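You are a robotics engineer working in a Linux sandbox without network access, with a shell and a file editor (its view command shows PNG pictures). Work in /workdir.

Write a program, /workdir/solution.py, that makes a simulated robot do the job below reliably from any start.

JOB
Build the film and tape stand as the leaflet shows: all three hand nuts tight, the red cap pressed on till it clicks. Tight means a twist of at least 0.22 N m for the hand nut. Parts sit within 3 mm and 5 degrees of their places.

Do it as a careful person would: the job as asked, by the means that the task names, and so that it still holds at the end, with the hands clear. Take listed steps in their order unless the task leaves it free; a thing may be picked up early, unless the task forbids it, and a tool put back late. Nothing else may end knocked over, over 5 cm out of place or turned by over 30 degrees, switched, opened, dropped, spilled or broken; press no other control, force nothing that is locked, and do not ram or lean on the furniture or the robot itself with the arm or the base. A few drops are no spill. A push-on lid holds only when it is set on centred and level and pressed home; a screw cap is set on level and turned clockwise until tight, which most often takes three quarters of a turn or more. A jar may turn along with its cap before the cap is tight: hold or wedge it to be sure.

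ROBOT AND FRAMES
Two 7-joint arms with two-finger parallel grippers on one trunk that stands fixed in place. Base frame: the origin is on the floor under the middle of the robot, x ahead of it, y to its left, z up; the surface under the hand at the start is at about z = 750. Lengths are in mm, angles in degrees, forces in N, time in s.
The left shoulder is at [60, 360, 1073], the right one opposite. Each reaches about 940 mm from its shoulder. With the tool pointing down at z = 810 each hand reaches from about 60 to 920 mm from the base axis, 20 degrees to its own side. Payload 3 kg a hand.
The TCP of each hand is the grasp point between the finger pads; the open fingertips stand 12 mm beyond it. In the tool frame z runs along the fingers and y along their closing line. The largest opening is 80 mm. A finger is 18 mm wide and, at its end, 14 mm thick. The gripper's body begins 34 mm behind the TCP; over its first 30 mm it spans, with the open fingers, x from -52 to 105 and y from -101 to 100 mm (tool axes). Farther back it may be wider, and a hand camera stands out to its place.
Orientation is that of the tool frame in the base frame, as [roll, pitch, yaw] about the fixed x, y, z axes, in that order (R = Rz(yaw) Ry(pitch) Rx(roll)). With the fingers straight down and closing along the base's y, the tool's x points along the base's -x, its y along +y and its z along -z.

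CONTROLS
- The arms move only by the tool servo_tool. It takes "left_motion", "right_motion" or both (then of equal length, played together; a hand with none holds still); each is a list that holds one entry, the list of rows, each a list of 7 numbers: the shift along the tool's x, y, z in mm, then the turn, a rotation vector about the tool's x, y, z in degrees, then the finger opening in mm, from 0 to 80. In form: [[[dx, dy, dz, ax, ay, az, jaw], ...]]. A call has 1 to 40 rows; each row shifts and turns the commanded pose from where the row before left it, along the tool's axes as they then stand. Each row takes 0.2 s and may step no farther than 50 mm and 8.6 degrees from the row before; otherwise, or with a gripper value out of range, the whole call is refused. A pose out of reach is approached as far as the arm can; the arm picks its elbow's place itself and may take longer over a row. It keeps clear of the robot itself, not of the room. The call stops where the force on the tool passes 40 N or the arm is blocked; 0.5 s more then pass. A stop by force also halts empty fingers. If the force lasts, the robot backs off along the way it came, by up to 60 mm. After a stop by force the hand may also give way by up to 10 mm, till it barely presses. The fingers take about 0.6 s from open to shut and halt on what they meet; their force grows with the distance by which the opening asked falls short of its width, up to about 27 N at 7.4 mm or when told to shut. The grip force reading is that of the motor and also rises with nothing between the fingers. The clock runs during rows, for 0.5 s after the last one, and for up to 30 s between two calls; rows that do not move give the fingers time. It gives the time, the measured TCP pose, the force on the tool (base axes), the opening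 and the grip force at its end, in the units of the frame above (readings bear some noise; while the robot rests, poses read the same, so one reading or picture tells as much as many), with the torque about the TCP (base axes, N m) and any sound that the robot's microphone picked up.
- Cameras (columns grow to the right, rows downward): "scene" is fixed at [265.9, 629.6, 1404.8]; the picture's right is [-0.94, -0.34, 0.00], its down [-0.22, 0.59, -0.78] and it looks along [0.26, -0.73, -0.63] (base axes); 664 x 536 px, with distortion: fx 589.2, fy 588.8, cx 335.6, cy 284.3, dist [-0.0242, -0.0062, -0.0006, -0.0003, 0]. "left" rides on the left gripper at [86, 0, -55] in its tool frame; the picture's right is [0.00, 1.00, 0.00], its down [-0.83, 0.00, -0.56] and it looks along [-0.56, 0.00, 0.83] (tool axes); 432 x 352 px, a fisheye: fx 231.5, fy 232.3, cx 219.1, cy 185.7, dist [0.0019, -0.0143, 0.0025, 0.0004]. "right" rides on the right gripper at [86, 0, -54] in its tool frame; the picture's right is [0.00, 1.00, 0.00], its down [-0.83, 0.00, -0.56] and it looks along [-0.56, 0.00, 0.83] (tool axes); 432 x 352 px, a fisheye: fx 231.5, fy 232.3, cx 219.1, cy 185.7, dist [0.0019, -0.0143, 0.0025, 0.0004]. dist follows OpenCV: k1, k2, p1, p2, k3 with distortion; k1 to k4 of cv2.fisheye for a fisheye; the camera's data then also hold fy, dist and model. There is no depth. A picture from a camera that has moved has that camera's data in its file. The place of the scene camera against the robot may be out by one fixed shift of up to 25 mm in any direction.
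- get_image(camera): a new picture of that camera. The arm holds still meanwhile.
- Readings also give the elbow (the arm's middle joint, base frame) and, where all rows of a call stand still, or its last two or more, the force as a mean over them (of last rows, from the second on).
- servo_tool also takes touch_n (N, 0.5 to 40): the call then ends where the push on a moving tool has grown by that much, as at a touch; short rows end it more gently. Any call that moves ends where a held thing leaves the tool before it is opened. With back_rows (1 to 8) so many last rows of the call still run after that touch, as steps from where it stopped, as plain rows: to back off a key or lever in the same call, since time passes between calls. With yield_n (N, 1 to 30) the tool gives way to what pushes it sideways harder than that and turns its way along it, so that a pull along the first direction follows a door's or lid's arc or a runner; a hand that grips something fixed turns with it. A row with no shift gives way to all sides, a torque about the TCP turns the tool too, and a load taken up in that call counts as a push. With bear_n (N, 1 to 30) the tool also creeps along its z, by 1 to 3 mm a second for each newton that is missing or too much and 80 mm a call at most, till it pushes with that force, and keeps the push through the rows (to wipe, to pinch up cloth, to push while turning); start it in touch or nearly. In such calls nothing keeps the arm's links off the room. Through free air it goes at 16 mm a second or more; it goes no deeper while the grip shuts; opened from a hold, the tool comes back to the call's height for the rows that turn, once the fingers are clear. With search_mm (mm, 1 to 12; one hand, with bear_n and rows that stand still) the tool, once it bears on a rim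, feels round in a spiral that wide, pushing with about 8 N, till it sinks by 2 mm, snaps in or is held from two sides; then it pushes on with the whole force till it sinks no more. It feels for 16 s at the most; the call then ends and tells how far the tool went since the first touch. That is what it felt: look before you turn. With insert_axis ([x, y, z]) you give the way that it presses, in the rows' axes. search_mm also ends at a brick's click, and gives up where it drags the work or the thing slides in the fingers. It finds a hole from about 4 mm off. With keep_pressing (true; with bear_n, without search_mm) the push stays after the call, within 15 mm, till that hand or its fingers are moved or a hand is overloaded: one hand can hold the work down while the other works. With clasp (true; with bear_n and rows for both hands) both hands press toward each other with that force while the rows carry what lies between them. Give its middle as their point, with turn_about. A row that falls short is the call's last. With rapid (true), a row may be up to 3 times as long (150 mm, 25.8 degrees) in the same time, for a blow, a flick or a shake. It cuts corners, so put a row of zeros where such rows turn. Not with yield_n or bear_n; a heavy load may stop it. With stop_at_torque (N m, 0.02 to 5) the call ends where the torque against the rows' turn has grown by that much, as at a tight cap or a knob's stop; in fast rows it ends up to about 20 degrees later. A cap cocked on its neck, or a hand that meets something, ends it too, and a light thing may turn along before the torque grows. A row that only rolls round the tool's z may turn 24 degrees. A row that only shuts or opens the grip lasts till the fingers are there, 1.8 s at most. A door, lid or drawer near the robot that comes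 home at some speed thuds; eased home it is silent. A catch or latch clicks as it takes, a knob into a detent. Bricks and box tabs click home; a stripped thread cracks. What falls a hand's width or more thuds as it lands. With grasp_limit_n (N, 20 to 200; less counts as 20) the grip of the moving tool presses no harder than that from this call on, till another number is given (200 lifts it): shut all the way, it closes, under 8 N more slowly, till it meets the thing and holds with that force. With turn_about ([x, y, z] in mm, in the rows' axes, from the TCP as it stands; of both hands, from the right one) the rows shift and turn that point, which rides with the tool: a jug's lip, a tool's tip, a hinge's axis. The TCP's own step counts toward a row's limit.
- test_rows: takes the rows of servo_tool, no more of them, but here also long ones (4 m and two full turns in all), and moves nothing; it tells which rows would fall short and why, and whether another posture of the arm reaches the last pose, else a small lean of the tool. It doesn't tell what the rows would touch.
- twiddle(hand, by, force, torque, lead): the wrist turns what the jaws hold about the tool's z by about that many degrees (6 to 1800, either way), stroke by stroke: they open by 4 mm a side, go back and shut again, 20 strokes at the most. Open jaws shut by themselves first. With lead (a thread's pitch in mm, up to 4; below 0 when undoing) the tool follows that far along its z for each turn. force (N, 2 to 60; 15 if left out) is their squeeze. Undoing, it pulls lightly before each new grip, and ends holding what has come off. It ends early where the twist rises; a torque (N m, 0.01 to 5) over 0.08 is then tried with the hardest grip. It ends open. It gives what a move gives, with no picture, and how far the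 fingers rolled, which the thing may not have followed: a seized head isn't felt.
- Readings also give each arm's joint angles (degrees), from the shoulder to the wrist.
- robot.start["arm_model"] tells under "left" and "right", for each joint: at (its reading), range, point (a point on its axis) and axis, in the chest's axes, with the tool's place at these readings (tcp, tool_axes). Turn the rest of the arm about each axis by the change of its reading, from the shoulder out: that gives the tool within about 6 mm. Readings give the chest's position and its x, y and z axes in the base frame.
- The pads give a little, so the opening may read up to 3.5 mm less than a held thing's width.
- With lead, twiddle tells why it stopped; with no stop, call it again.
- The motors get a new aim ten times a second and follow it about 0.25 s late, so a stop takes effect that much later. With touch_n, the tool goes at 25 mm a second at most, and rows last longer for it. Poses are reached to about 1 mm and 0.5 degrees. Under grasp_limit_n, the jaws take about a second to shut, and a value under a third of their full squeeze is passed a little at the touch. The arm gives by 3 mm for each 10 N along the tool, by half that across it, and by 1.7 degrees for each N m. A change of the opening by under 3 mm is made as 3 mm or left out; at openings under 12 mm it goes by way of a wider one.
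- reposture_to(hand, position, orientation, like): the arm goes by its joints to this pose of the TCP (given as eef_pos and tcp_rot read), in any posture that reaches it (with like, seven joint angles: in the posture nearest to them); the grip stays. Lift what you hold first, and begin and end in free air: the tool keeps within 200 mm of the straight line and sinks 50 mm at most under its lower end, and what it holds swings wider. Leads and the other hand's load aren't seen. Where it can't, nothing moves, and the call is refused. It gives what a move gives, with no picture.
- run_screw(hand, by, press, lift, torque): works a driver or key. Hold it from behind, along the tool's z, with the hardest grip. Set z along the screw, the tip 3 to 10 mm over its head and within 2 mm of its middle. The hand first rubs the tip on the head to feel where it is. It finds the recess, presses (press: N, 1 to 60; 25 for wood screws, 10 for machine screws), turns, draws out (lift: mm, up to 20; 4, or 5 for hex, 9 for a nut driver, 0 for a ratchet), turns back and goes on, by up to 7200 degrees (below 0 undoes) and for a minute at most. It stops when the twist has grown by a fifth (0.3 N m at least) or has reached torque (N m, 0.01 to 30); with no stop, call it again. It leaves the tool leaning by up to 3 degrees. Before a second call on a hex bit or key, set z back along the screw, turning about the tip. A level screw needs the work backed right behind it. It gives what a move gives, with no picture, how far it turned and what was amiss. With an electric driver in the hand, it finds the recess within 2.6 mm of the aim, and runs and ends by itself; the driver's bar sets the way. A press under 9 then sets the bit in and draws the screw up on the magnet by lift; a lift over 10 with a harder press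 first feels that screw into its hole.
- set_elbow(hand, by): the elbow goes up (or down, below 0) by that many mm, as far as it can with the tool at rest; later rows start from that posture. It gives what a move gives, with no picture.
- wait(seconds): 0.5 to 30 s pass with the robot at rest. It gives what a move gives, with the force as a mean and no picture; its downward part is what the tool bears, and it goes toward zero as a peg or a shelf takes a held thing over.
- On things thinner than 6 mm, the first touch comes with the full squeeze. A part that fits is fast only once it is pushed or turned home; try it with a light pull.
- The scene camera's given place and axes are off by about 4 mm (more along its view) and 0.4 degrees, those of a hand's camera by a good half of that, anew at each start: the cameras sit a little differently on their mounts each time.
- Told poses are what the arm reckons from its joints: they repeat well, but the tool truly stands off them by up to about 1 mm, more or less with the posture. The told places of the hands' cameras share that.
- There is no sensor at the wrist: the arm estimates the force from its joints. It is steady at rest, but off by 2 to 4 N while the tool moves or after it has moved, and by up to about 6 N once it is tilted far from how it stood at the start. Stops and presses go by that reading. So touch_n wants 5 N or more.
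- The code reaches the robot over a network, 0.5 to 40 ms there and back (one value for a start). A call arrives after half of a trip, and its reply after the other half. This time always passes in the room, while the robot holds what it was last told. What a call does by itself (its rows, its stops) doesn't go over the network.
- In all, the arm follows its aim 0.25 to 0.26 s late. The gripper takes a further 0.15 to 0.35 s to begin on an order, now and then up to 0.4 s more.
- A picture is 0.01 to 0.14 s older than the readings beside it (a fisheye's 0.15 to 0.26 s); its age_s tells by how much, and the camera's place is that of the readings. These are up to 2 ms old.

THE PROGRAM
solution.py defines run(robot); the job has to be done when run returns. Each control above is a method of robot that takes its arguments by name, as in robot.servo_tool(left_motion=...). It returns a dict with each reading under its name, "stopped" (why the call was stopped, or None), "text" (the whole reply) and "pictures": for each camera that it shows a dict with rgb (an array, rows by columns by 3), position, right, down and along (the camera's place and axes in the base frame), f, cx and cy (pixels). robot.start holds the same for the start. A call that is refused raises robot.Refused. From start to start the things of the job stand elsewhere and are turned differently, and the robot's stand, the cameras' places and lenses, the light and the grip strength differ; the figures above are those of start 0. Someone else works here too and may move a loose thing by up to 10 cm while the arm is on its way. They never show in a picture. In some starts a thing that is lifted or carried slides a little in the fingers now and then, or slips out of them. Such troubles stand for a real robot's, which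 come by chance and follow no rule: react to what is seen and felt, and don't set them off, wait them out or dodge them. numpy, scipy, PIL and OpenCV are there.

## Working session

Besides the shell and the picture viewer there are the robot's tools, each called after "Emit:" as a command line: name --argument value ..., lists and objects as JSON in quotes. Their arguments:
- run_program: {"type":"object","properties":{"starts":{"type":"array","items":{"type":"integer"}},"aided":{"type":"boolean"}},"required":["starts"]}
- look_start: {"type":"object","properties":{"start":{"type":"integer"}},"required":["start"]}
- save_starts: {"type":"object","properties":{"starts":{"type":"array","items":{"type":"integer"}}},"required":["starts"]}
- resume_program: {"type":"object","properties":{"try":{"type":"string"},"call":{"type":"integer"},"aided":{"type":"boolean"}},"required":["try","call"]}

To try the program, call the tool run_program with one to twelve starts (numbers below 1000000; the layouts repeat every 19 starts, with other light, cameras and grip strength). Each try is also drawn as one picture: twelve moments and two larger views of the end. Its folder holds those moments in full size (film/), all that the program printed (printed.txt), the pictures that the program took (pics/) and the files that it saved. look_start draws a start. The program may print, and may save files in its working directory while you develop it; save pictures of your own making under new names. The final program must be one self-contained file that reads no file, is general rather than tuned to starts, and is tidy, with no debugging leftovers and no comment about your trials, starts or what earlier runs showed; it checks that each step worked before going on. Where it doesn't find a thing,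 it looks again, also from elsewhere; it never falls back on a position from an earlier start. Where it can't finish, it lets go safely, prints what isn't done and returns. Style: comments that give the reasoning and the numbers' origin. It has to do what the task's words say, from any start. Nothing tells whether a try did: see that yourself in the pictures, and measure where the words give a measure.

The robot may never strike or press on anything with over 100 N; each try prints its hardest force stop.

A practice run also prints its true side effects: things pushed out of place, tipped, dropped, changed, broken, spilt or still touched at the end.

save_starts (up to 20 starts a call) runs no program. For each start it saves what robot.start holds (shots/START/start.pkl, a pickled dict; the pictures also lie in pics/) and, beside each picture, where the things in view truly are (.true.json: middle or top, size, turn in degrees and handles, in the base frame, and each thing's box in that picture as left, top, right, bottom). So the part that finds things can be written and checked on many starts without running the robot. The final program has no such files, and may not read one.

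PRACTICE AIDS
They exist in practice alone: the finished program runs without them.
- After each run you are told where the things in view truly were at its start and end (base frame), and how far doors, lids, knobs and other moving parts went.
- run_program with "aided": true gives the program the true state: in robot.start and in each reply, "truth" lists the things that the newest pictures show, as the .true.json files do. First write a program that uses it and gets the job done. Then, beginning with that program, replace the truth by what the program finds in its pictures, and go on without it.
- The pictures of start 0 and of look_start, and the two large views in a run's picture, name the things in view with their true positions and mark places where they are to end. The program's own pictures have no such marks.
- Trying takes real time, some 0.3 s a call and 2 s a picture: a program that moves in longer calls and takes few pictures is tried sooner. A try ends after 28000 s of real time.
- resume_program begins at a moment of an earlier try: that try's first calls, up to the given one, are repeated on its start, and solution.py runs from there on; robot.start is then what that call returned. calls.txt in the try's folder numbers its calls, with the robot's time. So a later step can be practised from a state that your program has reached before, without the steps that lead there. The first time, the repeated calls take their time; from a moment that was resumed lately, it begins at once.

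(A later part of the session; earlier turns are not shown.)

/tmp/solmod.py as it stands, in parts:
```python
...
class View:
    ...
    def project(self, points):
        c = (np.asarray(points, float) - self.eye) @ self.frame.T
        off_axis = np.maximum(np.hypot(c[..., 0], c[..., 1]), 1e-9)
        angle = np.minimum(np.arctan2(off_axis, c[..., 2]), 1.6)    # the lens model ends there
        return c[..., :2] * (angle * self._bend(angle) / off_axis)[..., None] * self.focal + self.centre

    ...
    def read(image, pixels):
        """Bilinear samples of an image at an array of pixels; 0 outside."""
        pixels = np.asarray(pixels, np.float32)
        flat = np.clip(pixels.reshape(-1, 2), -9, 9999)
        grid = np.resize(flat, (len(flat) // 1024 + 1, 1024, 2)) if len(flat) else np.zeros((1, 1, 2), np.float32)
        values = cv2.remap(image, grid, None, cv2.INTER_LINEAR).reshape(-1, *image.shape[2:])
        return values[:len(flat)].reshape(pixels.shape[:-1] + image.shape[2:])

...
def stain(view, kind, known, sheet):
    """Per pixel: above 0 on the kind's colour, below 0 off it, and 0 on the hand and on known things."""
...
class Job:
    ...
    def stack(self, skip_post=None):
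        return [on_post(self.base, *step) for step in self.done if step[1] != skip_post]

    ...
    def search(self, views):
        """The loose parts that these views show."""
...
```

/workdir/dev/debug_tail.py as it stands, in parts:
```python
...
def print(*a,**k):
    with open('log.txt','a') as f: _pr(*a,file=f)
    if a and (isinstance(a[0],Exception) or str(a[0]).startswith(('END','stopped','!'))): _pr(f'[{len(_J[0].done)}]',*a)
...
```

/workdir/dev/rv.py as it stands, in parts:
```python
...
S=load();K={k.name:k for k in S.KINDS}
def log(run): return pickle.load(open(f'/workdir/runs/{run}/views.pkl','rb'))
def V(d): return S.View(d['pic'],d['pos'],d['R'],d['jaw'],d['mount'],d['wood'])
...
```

```bash
cd /workdir && sed -n 1,320p src/h_job.py
```

```text
# ---------------------------------------------------------------------------------------------
# The job
# ---------------------------------------------------------------------------------------------

TOUCH = 8.0     # a touch: safely over the 2 to 4 N by which the force reading drifts in motion

# Views of the base: yaw, pitch, and how far the hand stands back from its middle.
CALIBRATION_VIEWS = ((60, 0, 100), (0, 0, 100), (-70, 10, 150), (-140, -20, 0), (-70, -10, 45), (0, -15, 20))
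# Views of one hand's half of the table, from 245 over the plate: ahead, outward, yaw and pitch.
FIRST_VIEWS = ((110, 120, 0, -10), (110, 340, 0, -10), (-20, 340, 0, -5))
MORE_VIEWS = ((-110, 60, 0, -10), (-110, 400, 0, -10), (70, 500, 0, -10), (170, 240, 0, -15), (130, 200, -110, -10))


def on_post(base, kind, post, height):
    return Part(kind, post_point(base, post, height + kind.height / 2))


class Job:
    def __init__(self, robot):
        self.hands = [Hand(robot, 'left'), Hand(robot, 'right')]
        self.active = None      # the hand over the table; the other one is parked
        self.base = self.sheet = None
        self.loose = []         # the parts on the table
        self.done = []          # the steps that are finished
        self.overview = []      # views of the bare table, to find room for setting a part down
        self.source = None      # the pose in which the held part was taken

    # ----- what stands where -----

    def stack(self, skip_post=None):
        return [on_post(self.base, *step) for step in self.done if step[1] != skip_post]

    def obstacles(self, skip_parts=(), skip_post=None):
        parts = [p for p in self.loose if p not in skip_parts] + self.stack(skip_post)
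        posts = [post for name, post in POSTS.items() if name != skip_post]
        return np.vstack([fixtures(self.base, posts, self.sheet), *map(surface, parts)])

    def wanted(self):
        """How many parts of each kind should be on the table."""
        gone = [step[0] for step in self.done] + [hand.load.kind for hand in self.hands if hand.load]
        return {kind: kind.count - gone.count(kind) for kind in KINDS if kind.count > gone.count(kind)}

    def missing(self, kind):
        return sum(p.kind is kind for p in self.loose) < self.wanted().get(kind, 0)

    def search(self, views):
        """The loose parts that these views show."""
        stack = self.stack()

        def allowed(part, view):
            return not (np.all(np.abs(in_base(self.base, part.middle)[:2]) < PLATE[:2])
                        or hidden(stack, view.eye, part.middle[None])[0]
                        or self.sheet is not None and behind_leaflet(self.sheet, view.eye, part.middle))
        return find_parts(views, self.wanted(), allowed)

    def refresh(self, view):
        """Notes parts that have turned up at new places in this view: someone else works here too."""
        seen = self.search([view])
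        for new in seen:
            if new.rating > 0.9 and not any(overlap(new, old) and old.kind is not new.kind for old in self.loose):
                same = [old for old in self.loose if old.kind is new.kind]
                if not any(np.linalg.norm(new.middle - old.middle) < 10 for old in same):
                    unseen = [old for old in same if not any(np.linalg.norm(p.middle - old.middle) < 10 for p in seen)]
                    if self.missing(new.kind):
                        self.loose.append(new)
                    elif unseen:
                        old = min(unseen, key=lambda p: np.linalg.norm(p.middle - new.middle))
                        old.middle, old.axis = new.middle, new.axis

    def follow_base(self, hand, view):
        """Refits the base, which is loose and may creep as parts are felt onto its posts.  Tells if it fits."""
        base = track_base(view, self.base, self.done, self.loose + ([hand.held] if hand.load else []))
        self.base = self.base if base is None else base
        return base is not None

    # ----- getting about -----

    def drive(self, hand, goal):
        """Takes the hand toward goal over everything in between, and lets it come to rest.  Tells if it got there."""
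        obstacles = self.obstacles()
        way = carrying_route(hand, goal, obstacles, self.base) if hand.load else route(hand, goal, obstacles)
        reply = hand.move(*way, step=23 if hand.load else 45, rest=2)
        if not reply['stopped'] and 2 < np.linalg.norm(hand.pose.pos - goal.pos) < 25:
            reply = hand.move(goal, rest=2)
        if reply['stopped']:
            raise Trouble(f'the {hand.side} hand was {reply["stopped"]}')
        return np.linalg.norm(hand.pose.pos - goal.pos) < 6

    def unwind(self, hand):
        """Resets the arm's posture, high over the table as the hand swings about in that."""
        high = Pose(np.array([450, self.base[1] + 200 * hand.sign, 1070]))
        self.drive(hand, high)
        hand.reposture(high.pos)

    def go(self, hand, goal):
        """Takes the hand to goal.  A wound arm is unwound first, lest it run into a joint's end with a load."""
        if hand.wound and not hand.load and np.linalg.norm(hand.pose.pos - goal.pos) > 100:
            self.unwind(hand)
        if not self.drive(hand, goal):
            self.unwind(hand)
            if not self.drive(hand, goal):
                raise Trouble(f'the {hand.side} hand does not reach its goal')

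    def parking(self, sign):
        """As far to its side as the wall lets a hand wait."""
        return np.array([350, self.base[1] - (RIGHT_WALL + 145) * sign, 1070])

    def park(self, hand):
        self.go(hand, Pose(self.parking(hand.sign)))

    def travel(self, hand, goal, jaw=None):
        """Takes the hand to goal, once the other one is out of its way."""
        if self.active is not hand:
            self.park(self.active)
            self.active = hand
        hand.jaw = hand.jaw if jaw is None else jaw
        self.go(hand, goal)

    def look_from(self, hand, pos, yaw, pitch=0):
        """A view from this place, or from the nearest one that the arm reaches with room to spare."""
        x, y, z = in_base(self.base, pos)       # turned any way, the hand spans up to 115 from the TCP
        pos = on_base(self.base, [min(x, BACK_WALL - 145), max(y, RIGHT_WALL + 145), z])
        pose, obstacles = Pose.pitched(pos, yaw, pitch), self.obstacles()
        for _ in range(60):
            if hand.spare_reach(pose) < 10:
                pose = pose.at(pose.pos - 10 * heading(hand.bearing(pose.pos)))
            elif clearance(hand, pose, 80, obstacles, hand.load) < 12:
                pose = pose.raised(10)
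            else:
                break
        self.travel(hand, pose, jaw=None if hand.load else 80)
        return hand.look()

    # ----- looking round -----

    def find_base(self):
        left, right = self.hands
        right.move(Pose(np.array([400.0, -430.0, 1070.0])))
        self.active = left
        views = []
        for x, y in ((420, 60), (420, -130), (560, 200), (330, 0)):
            left.move(Pose(np.array([x, y, 1090.0])), jaw=80, rest=2)
            views.append(left.look())
            self.base = rough_base(views)
            if self.base is not None:
                return
        raise Trouble('the blue base is not in sight')

    def calibrate_hand(self, hand):
        """Circles the base 60 over its tallest post, with the camera on every side that the wrist allows."""
        for _ in range(3):
            views = [self.look_from(hand, self.base[:3] + 220 * UP - back * heading(yaw * hand.sign), yaw * hand.sign, pitch)
                     for yaw, pitch, back in CALIBRATION_VIEWS]
            rough = rough_base(views)
            self.base, mount, support = calibrate(views, self.base if rough is None else rough)
            if support > 0.6:       # else the base may have been moved between the views
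                break
        else:
            raise Trouble('the base does not look as it should')
        hand.mount, hand.wood = mount, wood_tint(views, self.base)
        for view in views:
            view.set_wood(hand.wood)
        self.overview += views

    def side_views(self, hand, places):
        return [self.look_from(hand, self.base[:3] + [x, y * hand.sign, 245], yaw * hand.sign, pitch)
                for x, y, yaw, pitch in places]

    def begin(self):
        self.find_base()
        views = []
        for hand in self.hands:
            hand.neighbour = self.parking(-hand.sign)
            self.calibrate_hand(hand)
            views += self.side_views(hand, FIRST_VIEWS)
        self.sheet = find_leaflet(views, self.base)
        self.loose = self.search(views)
        if any(map(self.missing, KINDS)):
            self.survey()

    def inspect(self, part):
        """Looks closely at a part that may lie any way up, and corrects or drops its entry."""
        hand = min(self.hands, key=lambda hand: abs(np.linalg.norm(hand.shoulder - part.middle) - 550))
        bearing = hand.bearing(part.middle)
        views = [self.look_from(hand, part.middle + (part.kind.size + rise) * UP, bearing + yaw * hand.sign)
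                 for rise, yaw in ((120, 0), (35, 80), (35, 0), (35, -80), (35, -170))]
        self.loose.remove(part)
        part = any_way_up(views, part.kind, part.middle, self.loose + self.stack(), self.sheet)
        if part.rating > 0.85:      # real parts rate 1 or more from this near, and other things under 0.8
            self.loose.append(part)

    def find_stray(self, kind, views):
        """Looks for a part that does not stand on the table, and inspects the likeliest finds."""
        known = self.loose + self.stack()
        finds = [any_way_up(nearest_views(views, Part(kind, spot)), kind, spot, known, self.sheet)
                 for spot in stray_spots(views, kind, known, self.base, self.sheet)]
        for part in sorted(finds, key=lambda p: -p.rating):
            over_plate = np.all(np.abs(in_base(self.base, part.middle)[:2]) < PLATE[:2] + kind.radius)
            borne = over_plate or part.bottom < PLATE_Z + 5
            if borne and part.rating > 0.7 and self.missing(kind) and not any(overlap(part, p) for p in self.loose):
                self.loose.append(part)
                self.inspect(part)

    def survey(self):
        """Looks over the whole table anew, then closely at what may have fallen."""
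        stood, views = [p for p in self.loose if p.tilt < FALLEN], []
        for hand in sorted(self.hands, key=lambda hand: hand is not self.active):
            views += self.side_views(hand, FIRST_VIEWS + MORE_VIEWS)
        self.loose = self.search(views)
        # From afar, a fallen nut or cap looks like one that stands.
        moved = [part for part in self.loose
                 if part.kind.radius < 30 and not any(p.kind is part.kind and overlap(p, part) for p in stood)]
        for kind in filter(self.missing, KINDS):
            self.find_stray(kind, views)
        for part in moved:
            self.inspect(part)
            if self.missing(part.kind):
                self.find_stray(part.kind, views)

    def refind_base(self, hand):
        """Finds the base again after it has been moved farther than one close view can follow."""
        views = [self.look_from(hand, self.base[:3] + [-130, y, 290], 0, -10) for y in (90, -90)]
        rough = rough_base(views)
        self.base = self.base if rough is None else rough
        if not any([self.follow_base(hand, view) for view in views]):
            raise Trouble('the base is no longer where it was')

    # ----- taking a part -----

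    def choose_place(self, hand, load, step, tried=()):
        """The best pose in which this hand holds the load home on its post, or None.

        The camera's errors turn with the hand, so after a miss a yaw far from those tried is best.
        """
        kind, post, height = step
        foot = post_point(self.base, post, max(height, POSTS[post][3] - PALM - kind.grip))
        options = [(sum(0.3 * max(0, 70 - abs(yaw - old)) for old in tried), holding_upright(load, foot, yaw))
                   for yaw in hand.yaws(foot, 10.6)]
        return best_pose(hand, options, Hold(kind.width, kind.wall, release(kind)), self.obstacles(skip_post=post))

    def choose_hand(self, part, step, skip_parts=()):
        """The best grip of either hand; one that cannot also reach the post has to pass the part on."""
        choices, obstacles = [], self.obstacles(skip_parts=(part, *skip_parts))
        for hand in self.hands:
            choice = choose_grip(hand, part, obstacles) if part.tilt < FALLEN \
                else choose_fallen_grip(hand, part, obstacles, self.base)
            if choice:
                choice.cost += 3 * (hand is not self.active) - 0.02 * hand.sign * (part.middle[1] - self.base[1])
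                if step:
                    place = self.choose_place(hand, grip_pose(part, 0, 0, 1).to_tool(part), step)
                    choice.cost += min(place.cost, 30) if place else 45
                choices.append(choice)
        return min(choices, key=lambda choice: choice.cost, default=None)

    def make_way(self, part):
        """For a part that no hand can grip: moves one of the fewest neighbours aside, or else draws it nearer."""
        near = sorted(self.loose, key=lambda p: np.linalg.norm(p.middle - part.middle))[1:6]
        hand = min(self.hands, key=lambda hand: np.linalg.norm(hand.shoulder - part.middle))
        fixed = self.obstacles(skip_parts=self.loose)
        cornered = part.kind is PAD and not choose_grip(hand, part, fixed)
        for group in (g for count in range(4) for g in itertools.combinations(near, count)):
            drag = cornered and choose_drag(hand, part, self.obstacles(skip_parts=(part, *group)), fixed)
            if drag and not group:
                return self.drag(part, *drag)
            if drag or group and self.choose_hand(part, None, group):
                for other in group:
                    if self.choose_hand(other, None):
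                        return self.set_down(self.pick(other, None), away=True)
        raise Trouble(f'no hand gets at the {part.kind.name}')

    def drag(self, part, touch, shift):
        """Slides the rubber pad over the table under a fingertip that presses with about 4 N."""
        hand, planned = touch.hand, part.middle
        self.travel(hand, touch.pose.raised(40), jaw=80)
        self.locate(hand, part, [])
        if np.linalg.norm(part.middle - planned) < 8:
            hand.move(touch.pose.at(touch.pose.pos + part.middle - planned).raised(8), step=8, rest=1)
            hand.move(hand.aim.raised(-13), step=1.5, touch_n=TOUCH - 2)
            pressed = hand.aim.raised(-1.5)
            hand.move(pressed, pressed.at(pressed.pos + shift), step=3, rest=1)
            hand.move(hand.aim.raised(40), step=10)
            part.middle = part.middle + shift

    def locate(self, hand, part, views):
        """Looks at the part below the hand and refits it, also to the last view.  Returns the views used."""
        kind, before, view = part.kind, part.middle, hand.look()
        self.refresh(view)
        moved = part.middle is not before
        views = [view] + ([] if moved else views[:1])
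        # One view tells the height poorly, so the height found before is kept close.
        lean = 1 if kind.small else 5
        fit = fit_part(views, slide(view, part, 6), (3, 3, 3 if moved else 1, lean, lean), (5, 3, 2, 1.5))
        if fit.tilt < 3:    # on the board's edge a part leans by 4 degrees or more
            fit = fit_part(views, Part(kind, fit.middle), (3, 3, 1, 0.01, 0.01), (2, 1.5))
        if judge([view], fit).rating < 0.5:     # a nut in the hand's shadow rates 0.55, an empty place up to 0.47
            raise Trouble(f'the {kind.name} is no longer where it was')
        part.middle, part.axis = fit.middle, fit.axis
        return views

    def approach(self, part, step):
        """Brings a hand over the part and looks, until the picture agrees with the planned grip."""
        views = []
        for _ in range(10):
            choice = self.choose_hand(part, step)
            if choice is None:
                self.make_way(part)
                views = []
                continue
            hand, hover = choice.hand, hover_over(choice.pose, part.kind)
            if views and hand is self.active and len(hand.aim.steps_to(hover, 7, 12)) == 1:
                return choice
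            views = views if hand is self.active else []
            self.travel(hand, hover, jaw=choice.hold.opening)
            views = self.locate(hand, part, views)
        raise Trouble(f'no steady look at the {part.kind.name}')

    def grasp(self, hand, part, grip, hold):
        """Comes down round the part and grips it; the soft pad as lightly as the jaws can hold."""
        kind = part.kind
        hand.move(hover_over(grip, kind), jaw=hold.opening)
```

```bash
cd /workdir && sed -n 320,640p src/h_job.py; ls dev; cat dev/build.py
```

```text
        hand.move(hover_over(grip, kind), jaw=hold.opening)
        hand.move(grip, step=5, rest=1, touch_n=TOUCH)
        if np.linalg.norm(hand.pose.pos - grip.pos) > 4:
            raise Trouble(f'the fingers met something on the way to the {kind.name}')
        hand.move(jaw=0, grasp_limit_n=20 if kind.soft else 200)
        if abs(hand.width - hold.width) > 4:
            hand.move(jaw=hold.opening)
            raise Trouble(f'the jaws missed the {kind.name}')
        hand.load, hand.hold = hand.pose.to_tool(part), hold
        hand.load.middle[1] = np.sign(hand.load.middle[1]) * hold.offset        # the jaws have centred it

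    def pick(self, part, step):
        """Grips and lifts the part.  Returns the hand."""
        choice = self.approach(part, step)
        hand, self.source = choice.hand, choice.pose
        self.grasp(hand, part, choice.pose, choice.hold)
        self.loose.remove(part)
        stopped = hand.move(hover_over(self.source, part.kind).raised(10), step=15, rest=2)['stopped']
        hand.measure_load()
        if stopped:
            raise Trouble(f'the {part.kind.name} did not come up')
        return hand

    # ----- setting a part down -----

    def plain(self, spot, radius):
        """Whether the table is bare wood round this spot, with no edge or step."""
        ring = np.array([spot + r * heading(a) for r in np.linspace(0, radius, 5) for a in range(0, 360, 20)])
        for view in self.overview:
            pixels = view.project(ring)
            if view.shows(pixels).all() and view.read(view.colour('wood'), pixels).min() > 0.5:
                return True
        return False

    def choose_rest(self, hand, away):
        """The pose that stands the held part on the free table before the base; away keeps it far from the posts.

        The hand cannot always lean far enough for a fallen part, and comes as near as it can.  Let go
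        within 0.7 of its tipping angle, the part settles by itself; else a tall one is laid on its
        side.  One that was upside down is let go 10 higher, for more lean.  With no room, it goes back.
        """
        kind, obstacles = hand.load.kind, self.obstacles()
        tilts = [tilt for tilt in (*range(0, 109, 6), 180) if tilt < 0.7 * kind.tipping or tilt == 90 or kind.height < 60]
        tilts = tilts if angle_between(hand.load.axis, -UP) > 20 else [0]
        options = []
        for gap, y in itertools.product((45, 85, 125), range(-280, 281, 40)):
            spot = on_base(self.base, [-PLATE[0] - gap - kind.radius, y, TABLE_Z - PLATE_Z])
            room = (np.linalg.norm(obstacles[:, :2] - spot[:2], axis=1)).min() - kind.radius
            if room > 35 and self.plain(spot, kind.radius + 8):
                cost = (-0.2 * gap - 0.1 * y * hand.sign if away else 0.03 * abs(y)) + 0.3 * max(0, 90 - room)
                for yaw, tilt in itertools.product(hand.yaws(spot, 21), tilts):
                    pose = holding_upright(hand.load, spot + 10 * (90 < tilt < 180) * UP, yaw, tilt)
                    # Laid crosswise, it leaves room for a hand at its ends.  The lean's limit keeps the elbow high.
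                    lengthwise = abs(pose.to_world(hand.load).axis[0]) if tilt > kind.tipping else 0
                    if np.linalg.norm(pose.lean) < 58:
                        options.append((cost + 3 * tilt + 60 * lengthwise, pose))
        choice = best_pose(hand, options, hand.hold, obstacles)
        return choice.pose if choice else self.source

    def set_down(self, hand, away=False):
        """Puts the held part on the table, planning anew if it turns in the fingers on the way."""
        for _ in range(3):
            planned, rest = hand.load, self.choose_rest(hand, away)
            self.travel(hand, rest.raised(25))
            hand.measure_load()
            if angle_between(planned.axis, hand.load.axis) < 3:
                break
        rest = rest.raised(rest.to_world(planned).bottom - rest.to_world(hand.load).bottom)
        hand.move(rest.raised(9), step=10)
        hand.move(rest.raised(-3), step=1.5, touch_n=TOUCH - 2)
        part = hand.held
        self.loose.append(part)
        hand.let_go(hover_over(hand.aim, part.kind).pos[2], hand.hold.opening)
        if part.tilt > 4:
            self.inspect(part)

    def fetch(self, step):
        """Returns a hand that holds a part for this step nearly upright and can reach its post."""
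        kind = step[0]
        for _ in range(7):
            parts = [p for p in self.loose if p.kind is kind]
            if not parts:
                raise Trouble(f'no {kind.name} is in sight')
            costs = [getattr(self.choose_hand(p, step), 'cost', 1e3) for p in parts]
            hand = self.pick(parts[int(np.argmin(costs))], step)
            if angle_between(hand.load.axis, -UP) < 6 and self.choose_place(hand, hand.load, step):
                return hand
            self.set_down(hand)
        raise Trouble(f'no good grip on the {kind.name}')

    # ----- putting a part on its post -----

    def foot_height(self, hand):
        return hand.held.foot[2] - self.base[2]

    def off_post(self, hand, post):
        return np.linalg.norm((hand.held.foot - post_point(self.base, post, 0))[:2])

    def centre_pad(self, hand):
        """Brings the pad's bore right over the post's tip.  Tells if it did.

        The grip pinches the soft bore, so the pad goes on only as it is let go, and tips off if it
        is a millimetre out.  Centred, it takes the bevelled tip in and lies 0.8 lower than beside it.
        """
        over = hand.aim

        def touch(aside):
            hand.move(hand.aim.at_height(over.pos[2]), over.at(over.pos + aside * over.axes[:, 1]), rest=1)
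            hand.move(hand.aim.raised(-11), step=1, touch_n=TOUCH - 2)
            return hand.pose.pos[2]

        left, right = touch(3.5), touch(-3.5)
        level = abs(left - right) < 0.45        # otherwise the bore lies toward the lower side
        dip = (np.mean([left, right]) if level else max(left, right)) - 0.6
        for _ in range(3):
            if touch(0 if level else 1.5 * np.sign(right - left)) > dip:
                hand.move(rest=3, bear_n=TOUCH, search_mm=3)
            if hand.pose.pos[2] <= dip:
                hand.measure_load()     # pushed far beside its bore, it sinks too, by swinging in the fingers
                return hand.held.tilt < 6
        return False

    def lower(self, hand, step):
        """Lowers the held part along its post as far as it goes, or as the palm allows.  Tells if it got there.

        It can catch on the post's tip and on ledges in its bore; there it is felt free.
        """
        kind, post, height = step
        # A nut meets its thread 7 over its place, and the cap its catch 2 over it.
        seat = height + {NUT: 7, CAP: 2}.get(kind, 0)

        def short(margin):      # where the palm stops it, a part slides on by itself
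            return min(self.foot_height(hand) - seat + margin, hand.pose.pos[2] - self.base[2] - POSTS[post][3] + PALM)

        for _ in range(6):
            hand.move(hand.aim.raised(-short(3)), step=3, touch_n=TOUCH)
            if short(0) > 3:    # it may just have slid in the fingers, and feeling round would then drag the base
                self.follow_base(hand, hand.measure_load())
            if short(0) <= 3:
                return True
            caught = hand.pose.pos[2]
            if self.off_post(hand, post) < 5:
                hand.move(rest=3, bear_n=TOUCH, search_mm=4)
            if self.off_post(hand, post) > 9 or hand.pose.pos[2] > caught - 1.5:    # beside the post, or stuck
                break
            if short(0) <= 3:
                return True
        return False

    def put_on(self, hand, step):
        """Threads the held part on its post."""
        kind, post, _ = step
        top, tried = POSTS[post][3], []
        for _ in range(4):
            choice = self.choose_place(hand, hand.load, step, tried)
            if choice is None or angle_between(hand.load.axis, -UP) > 8:
                break
            self.travel(hand, holding_upright(hand.load, post_point(self.base, post, top + 16), choice.pose.yaw))
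            if not self.follow_base(hand, hand.measure_load()):
                self.refind_base(hand)
                continue
            hand.move(holding_upright(hand.load, post_point(self.base, post, top + 5), choice.pose.yaw), step=8, rest=1)
            if self.centre_pad(hand) if kind is PAD else self.lower(hand, step):
                return
            hand.move(hand.aim.raised(self.base[2] + top + 16 - hand.held.bottom), step=10)
            tried.append(choice.pose.yaw)
        raise Trouble(f'the {kind.name} does not go on its post')

    def regrip(self, step, rise):
        """Works down a part that hangs on its post this far over its place.

        Where the post is in the palm's way, the part is taken off with a pitched grip and put on anew.
        """
        kind, post, height = step
        part = on_post(self.base, kind, post, height + rise)
        load = grip_pose(part, 0, 0, 1).to_tool(part)
        choices = [self.choose_place(hand, load, (kind, post, height + rise)) for hand in self.hands]
        choice = min(filter(None, choices), key=lambda c: c.cost + 3 * (c.hand is not self.active), default=None)
        if choice is None or height + rise + kind.grip < POSTS[post][3] - PALM:
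            self.loose = [p for p in self.loose if not overlap(p, part)] + [part]
            hand = self.pick(part, None)
            self.set_down(hand)
            return self.put_on(self.fetch(step), step)
        hold = Hold.across(kind)
        self.travel(choice.hand, choice.pose.at_height(self.base[2] + POSTS[post][3] + 40), jaw=hold.opening)
        self.grasp(choice.hand, part, choice.pose, hold)
        self.lower(choice.hand, step)

    def leave_post(self, hand, step):
        """Lets go and rises clear of part and post."""
        kind, post, _ = step
        top = max(hand.pose.pos[2] + kind.height - kind.grip, self.base[2] + POSTS[post][3])
        hand.let_go(top + 40, release(kind))

    def press_cap(self, hand, step):
        """Presses the cap ever harder with the shut fingertips until it clicks: 5 to about 25 N by the job's text.

        In the grip it would slide up at about 22 N.
        """
        kind, post, height = step
        over = hand.aim.at(post_point(self.base, post, height + kind.height + 22))
        hand.move(jaw=0)
        hand.move(over, step=10, rest=1)
        hand.move(over.raised(-12), step=2, touch_n=TOUCH)
        for force in (13, 20, 26, 30):
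            if not hand.clicked:
                hand.move(rest=6, bear_n=force)
        hand.move(over.raised(25), step=10)
        return hand.clicked

    def tighten(self, hand):
        """Runs the nut down its 1.25 mm thread, about six turns, to a twist well over the 0.22 N m asked."""
        for _ in range(5):
            stopped = hand.twiddle(by=1800, force=20, lead=1.25, torque=0.3)['stopped']
            if stopped:
                return 'twist' in stopped
        return False

    def height_on_post(self, step):
        """Looks at the post from up to three sides; returns how far over its place the part sits, or None."""
        kind, post, height = step
        hand, top = self.active, POSTS[post][3]
        over = post_point(self.base, post, max(top, height + kind.height) + 40)
        for yaw in (hand.aim.yaw, *hand.bearing(over) + hand.sign * np.array([40, -60])):
            view = self.look_from(hand, over - 60 * heading(yaw), yaw)
            self.follow_base(hand, view)
            parts = [judge([view], on_post(self.base, kind, post, z)) for z in np.arange(height, top + 3, 2.0)]
            best = judge([view], fit_part([view], max(parts, key=lambda p: p.evidence), (0.4, 0.4, 4, 0.5, 0.5)))
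            rise = best.foot[2] - self.base[2] - height
            # A part rates 0.8 to 1.2 and a bare post up to 0.4, or 0.6 where the leaflet's print lies behind its tip.
            if best.rating > (0.6 if rise < 3 else 0.75):
                return rise
        return None

    # ----- the steps -----

    def free_hand(self, step):
        """After trouble: lets a held part go where it is safe, on its post or on the table."""
        hand, (kind, post, _) = self.active, step
        hand.move(rest=3)
        if hand.load and hand.width > EMPTY:
            threaded = self.off_post(hand, post) < 4 and self.foot_height(hand) < POSTS[post][3] - 4
            if not (threaded and hand.load.kind is kind):
                self.set_down(hand)
                return
        hand.let_go(max(hand.pose.pos[2], self.base[2] + 200), release(kind))

    def work(self, step, rise):
        """Puts the step's part on, or works it down if it hangs by this rise.  Tells if it was made fast."""
        kind = step[0]
        if rise is None:
            self.put_on(self.fetch(step), step)
        else:
            self.regrip(step, rise)
        tight = kind is not NUT or self.tighten(self.active)
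        self.leave_post(self.active, step)
        return self.press_cap(self.active, step) if kind is CAP else tight

    def mount(self, step):
        """One step of the leaflet.  A look at the post decides whether it is done, or where to take it up again."""
        kind = step[0]
        rise, troubled, fast = None, False, kind not in (NUT, CAP)
        for hand in self.hands:
            hand.clicked = False
        for attempt in range(7):
            try:
                if troubled:
                    self.free_hand(step)
                    troubled = False
                if attempt:
                    rise = self.height_on_post(step)
                if fast and rise is not None and rise < 3:      # the job's 3 mm; parts that are home read up to 1.6
                    return
                if rise is None and (attempt or self.missing(kind)):
                    self.survey()
                    if attempt and self.missing(kind):      # its twin must not go on top of it
                        raise Trouble(f'a {kind.name} is lost')
                fast = self.work(step, rise)
            except Trouble as trouble:
                print(trouble)
                troubled = True
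        raise Trouble(f'the {kind.name} is not home on its post')

    def build(self):
        self.begin()
        for step in STEPS[len(self.done):]:
            self.mount(step)
            self.done.append(step)
        self.park(self.active)

    def give_up(self):
        """Sets down what is still held, on the free table or else right below, and rises."""
        hand = self.active
        if hand is not None and hand.load:
            try:
                self.free_hand(STEPS[len(self.done)])
            except Trouble:
                hand.move(hand.aim.raised(TABLE_Z - hand.held.foot[2]), step=4, touch_n=TOUCH)
                hand.let_go(PLATE_Z + 200, hand.hold.opening)


def run(robot):
    job = Job(robot)
    try:
        job.build()
    except (Trouble, robot.Refused) as trouble:
        job.give_up()
        print(f'stopped, as {trouble}; not done:')
        for kind, post, _ in STEPS[len(job.done):]:
            print(f'  the {kind.name} on the {post} post')
build.py
collect.py
debug_tail.py
ed.py
exp.py
fd.py
geo.py
lg
lib.py
mot.py
plan.py
planall.py
planfall.py
py
rv.py
sheet.py
show.py
side.py
stats.py
import glob,sys
src=''.join(open(f).read() for f in sorted(glob.glob('/workdir/src/*.py')))
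if 'final' not in sys.argv: src+=open('/workdir/dev/debug_tail.py').read()
for extra in sys.argv[1:]:
    if extra.endswith('.py'): src+=open(extra).read()
    if '@' in extra:
        run,call=extra.split('@');src+=f'\nJob.begin=lambda j:_restore(j,"{run}",{call})\n'
    if extra.startswith('n='): src+=f'\nSTEPS=STEPS[:{extra[2:]}]\n'
open('/workdir/solution.py','w').write(src);compile(src,'s','exec');print(src.count('\n'),'lines')
```

```bash
cd /workdir && cat dev/debug_tail.py; cat dev/rv.py; cat dev/fd.py; cat dev/lib.py; cat dev/lg; W=160 dev/lg 046_start77 0 3 | tail -60
```

```text
# ======== DEV ONLY ========
import pickle as _pk, time as _tm, traceback as _tb, os as _os
np.set_printoptions(precision=1, suppress=True, linewidth=220)
_J=[0];_LOG=[];_S=[0];_T=[0,0];_N=[0]
_pr=print
def print(*a,**k):
    with open('log.txt','a') as f: _pr(*a,file=f)
    if a and (isinstance(a[0],Exception) or str(a[0]).startswith(('END','stopped','!'))): _pr(f'[{len(_J[0].done)}]',*a)
def _f(p): return f'{p.kind.name} m={p.middle} ax={np.round(p.axis*57.3,1)[:2]} r={p.rating:.2f}'
_mv=Hand.move
def _move(self,*g,**o):
    r=_mv(self,*g,**o);_T[0]=r['time_s']
    q=r[self.side+'_joint angles']
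    if abs(q[4])>60 or 'out of reach' in r['text']: print('    JOINTS',q,[l[:170] for l in r['text'].split('\n') if 'reach' in l])
    if o.get('touch_n') or o.get('bear_n') or r['stopped'] or r.get('heard') or not g:
        print(f"    {self.side[0]} t={r['time_s']:.0f} c{_N[0]} {'touch' if o.get('touch_n') else 'search' if o.get('search_mm') else 'bear' if o.get('bear_n') else 'move' if g else 'jaw'} {self.pose.pos} y{self.pose.yaw:.0f} F{np.array(r[self.side+'_force'])} w{self.width} g{r[self.side+'_gripper_force']}",(r['stopped'] or '')[-60:],r.get('heard') or '')
    return r
Hand.move=_move
_tw=Hand.twiddle
def _twid(self,**o):
    r=_tw(self,**o);print(f"    twiddle t={r['time_s']:.0f} c{_N[0]}",self.pose.pos,r.get('fingers rolled'),r.get('strokes'),r[self.side+'_wrist_torque'],r['stopped'],r.get('heard') or '');return r
Hand.twiddle=_twid
_lk=Hand.look
def _look(self):
    v=_lk(self);v.n=len(_LOG)
    _LOG.append(dict(side=self.side,pic=v.picture,pos=v.tcp,R=v.axes,jaw=self.width,mount=self.mount,wood=self.wood,base=_J[0].base,done=len(_J[0].done),call=_N[0],
        load=self.load and (self.load.kind.name,self.load.middle.copy(),self.load.axis.copy()),truth=getattr(self.robot,'last_truth',None)))
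    return v
Hand.look=_look
_ini=Job.__init__
def _init(s,r): _ini(s,r);_J[0]=s
Job.__init__=_init
def _wrap(name,show,Job=Job):
    f=getattr(Job,name)
    def g(self,*a,**k):
        r=f(self,*a,**k);show(self,r,*a);return r
    setattr(Job,name,g)
_wrap('begin',lambda j,r:print('BEGIN',j.base,[h.mount for h in j.hands],j.sheet,len(j.loose),'c',_N[0]))
_wrap('survey',lambda j,r:print('SURVEY',len(j.loose),'of',sum(j.wanted().values()),[k.name for k in KINDS if j.missing(k)],'\n   ',[(p.kind.name,*p.middle.round().astype(int).tolist()) for p in j.loose]))
_wrap('approach',lambda j,r,p,s:print(f'  grip v{len(_LOG)-1} {r.hand.side} {_f(p)} tcp={r.pose.pos} yaw={r.pose.yaw:.0f} lean={r.pose.lean[:2]} w{r.hold.width:.0f} spare={r.hand.spare_reach(r.pose):.0f}'))
_wrap('measure_load',lambda h,v:print(f'  load v{v.n} foot={h.load.foot} ax={np.round(h.load.axis*57.3,1)[:2]} r={judge([v],h.held).rating:.2f}'),Hand)
_wrap('follow_base',lambda j,r,h,v:print(f'  base v{v.n}',j.base.round(1),'' if r else 'LOST'))
_wrap('height_on_post',lambda j,r,s:print('RISE',r and round(r,1)))
_wrap('set_down',lambda j,r,h:print('SETDOWN',_f(j.loose[-1])))
_mt=Job.mount
def _mount(self,step,*a):
    print(f'STEP {len(self.done)} {step[0].name} {step[1]} t={_T[0]:.0f} c{_N[0]} cpu={_tm.process_time():.0f} resume@{_S[0]}');_save(self);return _mt(self,step,*a)
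Job.mount=_mount
def _save(j):
    if not _os.path.exists('overview.pkl'): _pk.dump([(v.picture,v.tcp,v.axes,80,np.zeros(6),v.wood) for v in j.overview],open('overview.pkl','wb'))
    _pk.dump(dict(base=j.base,h=[(h.mount,h.wood,j.base,h.jaw) for h in j.hands],act=j.hands.index(j.active),sheet=j.sheet,n=len(j.done),
        loose=[(p.kind.name,p.middle,p.axis) for p in j.loose]),open(f'state{_S[0]}.pkl','wb'))
def _restore(j,run,call):
    d=_pk.load(open(f'/workdir/runs/{run}/state{call}.pkl','rb'));K={k.name:k for k in KINDS};_N[0]=_S[0]=call
    for h,v in zip(j.hands,d['h']): h.mount,h.wood,j.base,h.jaw=v
    j.active=j.hands[d['act']];j.sheet=d['sheet'];j.done=list(STEPS[:d['n']]);j.loose=[Part(K[n],m,a) for n,m,a in d['loose']]
    for h in j.hands: h.neighbour=j.parking(-h.sign)
    j.overview=[View(*v) for v in _pk.load(open(f'/workdir/runs/{run}/overview.pkl','rb'))]
class _Rob:
    def __init__(s,r): s._r=r
    def __getattr__(s,n):
        a=getattr(s._r,n)
        if n in('servo_tool','get_image','twiddle','test_rows','wait','reposture_to','set_elbow'):
            def f(**k):
                _N[0]+=1;r=a(**k)
                if n!='get_image': _S[0]=_N[0]
                if n=='reposture_to': print('  reposture',r['stopped'])
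                if n=='servo_tool' and r['stopped'] and 'touch_n' not in k and 'bear_n' not in k or n=='servo_tool' and '40 N' in str(r['stopped']): print('! STOP c',_N[0],str(r['stopped'] or r['text'])[:110])
                if n=='get_image': s.last_truth=r.get('truth')
                return r
            return f
        return a
_run=run
def run(robot):
    try: _run(_Rob(robot))
    except Exception: _tb.print_exc(file=__import__('sys').stdout)
    finally: _pk.dump(_LOG,open('views.pkl','wb'));print('END t',_T[0],'calls',_N[0],'pics',len(_LOG),'cpu',round(_tm.process_time()))
_aw=any_way_up
def any_way_up(views,kind,spot,*a):
    p=_aw(views,kind,spot,*a);print(f'  anyway v{[v.n for v in views]} {spot} -> {_f(p)} t{p.tilt:.0f} e{p.evidence:.0f}');return p
_wrap('choose_rest',lambda j,r,h,a:print(f'  rest {r.pos} y{r.yaw:.0f} lean{r.lean[:2]} tilt {r.to_world(h.load).tilt:.0f}'))
import sys,pickle,cv2,numpy as np
sys.path.insert(0,'/workdir/dev')
from lib import *
from sheet import sheet
S=load();K={k.name:k for k in S.KINDS}
def log(run): return pickle.load(open(f'/workdir/runs/{run}/views.pkl','rb'))
def V(d): return S.View(d['pic'],d['pos'],d['R'],d['jaw'],d['mount'],d['wood'])
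def held(d,load=None):
    n,m,a=load or d['load'];return S.Part(K[n],d['pos']+d['R']@m,d['R']@a)
def px(v,p): return v.project(p.middle+S.part_outline(v,p.kind,p.middle,p.frame)[0]@p.frame.T)
def crop(v,p,parts=(),h=55,k=4,gain=1):
    im=draw(v,[u for q in parts for u in px(v,q)],k=k,box=(v.project(p.middle),h))
    return (255*(im/255.)**(1/gain)).astype(np.uint8)
from plan import *
import glob,re
def dataset(run):
    """job, views, truth list"""
    L=log(run);call=max(int(re.findall(r'state(\d+)',f)[0]) for f in glob.glob(f'/workdir/runs/{run}/state*.pkl'))
    if run.startswith('034'):
        D=pickle.load(open(f'/workdir/runs/{run}/drops.pkl','rb'));j=job(run,call);vs=[V(d) for d in L[D['n']:]]
        T=[(t['name'],t['centre'],t.get('tilt')) for t in D['T']]
    else:
        j=job(run,call);vs=[V(d) for d in L[-16:]];T=TRUTH[run]
    j.loose=j.search(vs)
    return j,vs,T
TRUTH={'037_start72':[('black film roll',[731,-155,784],90)],'037_start84':[('black film roll',[401,-139,778],90)],'031_start61':[],'031_start65':[],'031_start66':[]}
RUNS=['034_start5','034_start12','034_start13','034_start14','034_start15','034_start16','031_start61','031_start65','031_start66','037_start72','037_start84']
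if __name__=='__main__':
    for run in sys.argv[1:] or RUNS:
        j,vs,T=dataset(run)
        miss=[k.name for k in KINDS if j.missing(k)]
        print(run,len(vs),j.base[:2],miss)
        for t in T:
            if t[0] in miss and not any(p.kind.name==t[0] and np.linalg.norm(p.middle-t[1])<8 for p in j.loose): print('    ',t)
        for p in j.loose:
            c=[t for t in T if t[0]==p.kind.name]
            if c and not any(np.linalg.norm(p.middle-t[1])<6 and (t[2] or 0)<30 for t in c): print('    FALSE',p.kind.name,p.middle,f'{p.rating:.2f}',min(c,key=lambda t:np.linalg.norm(p.middle-t[1])))
        pickle.dump([(p.kind.name,p.middle,p.axis) for p in j.loose],open(f'/tmp/loose_{run}.pkl','wb'))
import glob,pickle,numpy as np,cv2,sys,types
def load(upto='z'):
    src=''.join(open(f).read() for f in sorted(glob.glob('/workdir/src/*.py')) if f.split('/')[-1][0]<=upto)
    import os;t=f'/tmp/solmod{os.getpid()}';open(t,'w').write(src);os.replace(t,'/tmp/solmod.py')
    sys.path.insert(0,'/tmp'); import importlib,solmod; return importlib.reload(solmod)
STARTS=[19,21,22,24,26,27,32,37]
def data(s): return pickle.load(open(f'/workdir/runs/013_start{s}/data.pkl','rb'))
def draw(view,pts=(),k=3,box=None,color=(0,255,0)):
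    im=cv2.resize(view.picture['rgb'][...,::-1],None,fx=k,fy=k,interpolation=cv2.INTER_CUBIC)
    for u in pts:
        cv2.circle(im,(int((u[0]+.5)*k*16-8),int((u[1]+.5)*k*16-8)),16,color,-1,cv2.LINE_AA,4)
    if box is not None:
        c,h=box; im=cv2.getRectSubPix(im,(int(2*h*k),int(2*h*k)),(float((c[0]+.5)*k),float((c[1]+.5)*k)))
    return im
def prepared(S,s,cache={}):
    D=data(s);out={}
    for side in('left','right'):
        vs=[v for v in D['views'] if v['side']==side]
        for v in vs: v['V']=S.View(v['pic'],v['pos'],v['R'],v['jaw'],np.zeros(6),np.array([.15,.3,0]))
        cal=[v['V'] for v in vs if v['tag']=='cal']
        b0=S.rough_base(cal);b,m,q=S.calibrate(cal,b0);w=S.wood_tint(cal,b)
        for v in vs: v['V'].set_mount(m);v['V'].set_wood(w)
        out[side]=dict(b0=b0,b=b,m=m,q=q,w=w,nb=sum(S.rough_base([c]) is not None for c in cal))
    D['cal']=out;return D
#!/bin/bash
sed -e 's/ose now lies on the row.*/ T/' -e 's/d from two sides.*/ TWO/' -e 's/ng left the tool.*/ LEFT/' /workdir/runs/$1/log.txt | cut -c1-${W:-150} | awk -v a="^STEP ${2:-0} " -v b="^STEP ${3:-99} " 'BEGIN{p=(a=="^STEP 0 ")} $0~a{p=1} $0~b{p=0} p'
BEGIN [573.1 -41.4 765.9  -0. ] [array([ 2.8,  0.7,  4.2,  0.1, -0.2, -0. ]), array([ 2.5, -1.4,  0.4,  0. , -0.2,  0. ])] [807.5 -40.9  -0.1  28. ] 16 c 40
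    l t=79 c44 touch [489.2 205.8 807.5] y-1 F[ 2.8 -1.5  1.2] w44.1 g0.0  
    l t=80 c45 jaw [489.2 205.8 807.5] y-1 F[ 2.7 -1.3  1.4] w20.6 g38.2  
  load v19 foot=[-36.9   0.4  37.2] ax=[39.8  0.1] r=0.96
    JOINTS [-29.0, 17.7, 36.5, 149.0, 68.5, 49.6, -156.2] []
! drop tape hub [-171.  172.] 796 100 [-54.7  11.8   0. ]
    JOINTS [-28.9, 17.9, 36.4, 148.8, 67.8, 49.8, -156.0] []
    l t=90 c49 jaw [412.  181.1 832.1] y-102 F[ 3.1 -1.7  0.5] w43.8 g0.1  
    JOINTS [-30.4, 2.1, 37.8, 151.5, 68.1, 61.0, -148.4] []
  reposture None
  anyway v[25, 21, 22] [730.  643.6 820. ] -> tape hub m=[716.4 648.6 820.6] ax=[-25.2  47.5] r=0.56 t110 e-10
  anyway v[25, 21, 24, 22] [590.  643.6 820. ] -> tape hub m=[627.1 632.4 845.4] ax=[-16.2  15.4] r=0.55 t157 e-3
  anyway v[24] [340.  643.6 800. ] -> tape hub m=[338.6 655.5 819.6] ax=[ 1.8 54. ] r=0.68 t109 e7
  anyway v[33, 29, 34, 28] [ 900.  -631.4  845. ] -> tape hub m=[ 900.  -626.1  872.2] ax=[ 49.2 -10.3] r=0.61 t119 e-7
  anyway v[25, 21, 26, 22] [820.  643.6 800. ] -> tape hub m=[775.  661.  802.3] ax=[  4.2 -40.4] r=0.18 t45 e-11
SURVEY 15 of 16 ['tape hub'] 
    [('red tape roll', 719, 195, 779), ('cover disc', 563, -411, 766), ('tape hub', 491, 345, 780), ('clear tape roll', 731, 334, 780), ('cover disc', 468, -288
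! not found {(413.0, 165.0, 773.0): 124, (491.0, 345.0, 782.0): 7}
    JOINTS [32.4, 61.5, 16.4, 65.3, -74.1, 47.1, -81.6] []
    JOINTS [32.4, 61.5, 16.5, 65.3, -74.0, 47.1, -81.6] []
    JOINTS [33.4, 66.2, 15.1, 61.9, -74.9, 45.8, -80.2] []
    r t=191 c88 touch [711.8 151.6 806.2] y169 F[-1.3  0.   1.6] w33.9 g0.0  
    JOINTS [33.4, 66.2, 15.1, 61.8, -74.9, 45.9, -80.3] []
    r t=193 c89 jaw [711.9 151.7 806.3] y169 F[-1.1  0.4  1.4] w12.6 g37.8  
    JOINTS [32.4, 59.1, 16.4, 66.5, -72.5, 47.8, -83.0] []
  load v36 foot=[-32.2 -43.1  39.2] ax=[35.3  0.5] r=0.75
! drop red tape roll [-174.   -3.] 783 90 [46.3 23.6 -0. ]
    r t=207 c94 jaw [ 385.1 -110.   831.6] y118 F[ 0.5 -5.6  3.8] w34.6 g0.0  
  reposture None
  reposture None
  anyway v[50, 46, 47, 49] [730.  643.6 820. ] -> tape hub m=[690.8 633.8 846.4] ax=[40.3  2.5] r=0.59 t135 e-11
  anyway v[50, 46, 49, 47] [590.  643.6 820. ] -> tape hub m=[634.4 631.6 845.7] ax=[-9.7 16.4] r=0.67 t161 e-2
  anyway v[40, 48, 41, 49] [330.  -46.4 764. ] -> tape hub m=[347.5 -41.  772.9] ax=[42.8 20.8] r=1.05 t124 e193
  anyway v[49] [340.  643.6 800. ] -> tape hub m=[337.5 632.5 800.6] ax=[-5.9  4.7] r=0.68 t172 e10
  anyway v[42, 38, 43, 37] [ 900.  -631.4  845. ] -> tape hub m=[ 892.2 -624.   869.3] ax=[ 41.5 -14.9] r=0.60 t130 e-10
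  anyway v[53, 54, 55, 56, 57] [347.5 -41.  772.9] -> tape hub m=[348.  -41.3 773.5] ax=[42.9 21. ] r=1.19 t124 e425
  anyway v[40, 48, 39, 41] [430.  -96.4 786. ] -> red tape roll m=[417.6 -88.2 798.4] ax=[-50.3 -27.5] r=1.20 t90 e403
  reposture None
  anyway v[58, 59, 60, 61, 62] [417.6 -88.2 798.4] -> red tape roll m=[418.4 -89.3 799.6] ax=[-50.4 -27.3] r=1.02 t90 e474
SURVEY 16 of 16 [] 
    [('cover disc', 563, -411, 765), ('tape hub', 491, 345, 780), ('clear tape roll', 731, 334, 780), ('cover disc', 468, -288, 763), ('black film roll', 666, -
! found red tape roll m=[418.4 -89.3 799.6] ax=[-50.4 -27.3] r=1.02 90 {(418.0, -88.0, 800.0): 90}
  grip v63 right red tape roll m=[418.7 -88.6 798.5] ax=[-50.3 -27.5] r=1.02 tcp=[418.4 -88.7 842.5] yaw=119 lean=[ 0.2 -0.3] w48 spare=355
    r t=394 c159 touch [418.1 -89.1 842.1] y119 F[-0.4 -1.8  3.1] w80.1 g0.0  
    r t=396 c160 jaw [418.1 -89.2 842.1] y119 F[-0.2 -1.8  3.3] w47.9 g38.3  
  load v64 foot=[-1.1 24.5 44.2] ax=[  0.1 -57.3] r=0.94
! held 90 w 47.9
  rest [ 329.  -188.   831.1] y31 lean[-41.1 -24.3] tilt 42
  load v65 foot=[ -0.6 -24.7  43. ] ax=[-0.1 57.3] r=0.81
  rest [348.3 146.5 830.3] y42 lean[36. 32.] tilt 42
  load v66 foot=[ -1.2 -25.7  42.8] ax=[-0.  57.3] r=1.00
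    r t=413 c168 touch [348.6 146.5 829.3] y42 F[ 0.9 -4.2  2.9] w47.9 g38.2  
    r t=414 c169 jaw [348.6 146.4 828.9] y42 F[ 0.9 -4.3  3. ] w80.1 g0.0  
  reposture None
  anyway v[67, 68, 69, 70, 71] [328.9 170.2 799.4] -> red tape roll m=[337.9 162.3 773.7] ax=[-0.1  0. ] r=1.13 t0 e683
SETDOWN red tape roll m=[337.9 162.3 773.7] ax=[-0.1  0. ] r=1.13
! found red tape roll m=[337.9 162.3 773.7] ax=[-0.1  0. ] r=1.13 0 {(338.0, 163.0, 774.0): 0}
  reposture None
END t 461.6 calls 186 pics 72 cpu 164
```

```bash
cd /workdir && cat dev/plan.py; cat > /tmp/s1.py <<'EOF'
from plan import *
import glob,re
run='046_start77'
L=log(run);print(glob.glob(f'/workdir/runs/{run}/state*'))
vs=[V(d) for d in L[20:36]]
b=L[20]['base'];print(b)
j=S.Job.__new__(S.Job);j.base=b;j.sheet=np.array([807.5,-40.9,-0.1,28.]);j.done=[];j.hands=[]
j.loose=j.search(vs)
kind=S.HUB;known=j.loose
cell=5.0
xs=np.arange(230,b[0]+S.BACK_WALL-100,cell);ys=b[1]+np.arange(S.RIGHT_WALL+100,-S.RIGHT_WALL,cell)
grid=np.stack(np.meshgrid(xs,ys,S.TABLE_Z+np.array([6,14,24,36,50,70,95]),indexing='ij'),-1)
votes,voters=np.zeros((2,*grid.shape[:3]),np.float32)
for view in vs:
    near=np.linalg.norm(grid-view.eye,axis=-1)<520
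    vote=view.read(S.stain(view,kind,known,j.sheet),view.project(grid[near]));votes[near]+=vote;voters[near]+=vote!=0
share,size=np.maximum(votes/(voters+1),0),min(kind.radius,kind.height)/cell
merit=cv2.GaussianBlur(share,(0,0),max(.5*size,.8))-cv2.GaussianBlur(share,(0,0),2*size+4)
i=np.argmin(abs(xs-413));k=np.argmin(abs(ys-165));print(merit[i-3:i+4,k-3:k+4].max((0,1)),merit.max())
ims=[np.hstack([share[::-1,::-1,z],np.maximum(merit[::-1,::-1,z],0)*2]) for z in (0,2,4,6)]
cv2.imwrite('/workdir/pics/v.png',cv2.resize((np.vstack(ims)*400).clip(0,255).astype(np.uint8),None,fx=2,fy=2))
EOF
dev/py /tmp/s1.py
```

```text
from rv import *
from solmod import *
np.set_printoptions(precision=1,suppress=True,linewidth=200)
class R:
    start={s+k:v for s,g in(('left',1),('right',-1)) for k,v in (('_eef_pos',[400,430*g,1070]),('_tcp_rot',[180,0,180]),('_joint angles',[0]*7),('_gripper_width',80))}
def job(run,call=39):
    j=Job(R);d=pickle.load(open(f'/workdir/runs/{run}/state{call}.pkl','rb'))
    j.base=d['h'][1][2];j.active=j.hands[d['act']];j.sheet=d['sheet'];j.done=list(STEPS[:d['n']]);j.loose=[Part(K[n],m,a) for n,m,a in d['loose']]
    j.overview=[View(*v) for v in pickle.load(open(f'/workdir/runs/{run}/overview.pkl','rb'))]
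    for h in j.hands: h.neighbour=j.parking(-h.sign)
    return j
[]
[573.1 -41.4 765.9  -0. ]
[0.2 0.2 0.2 0.2 0.2 0.1 0. ] 0.2829381
```

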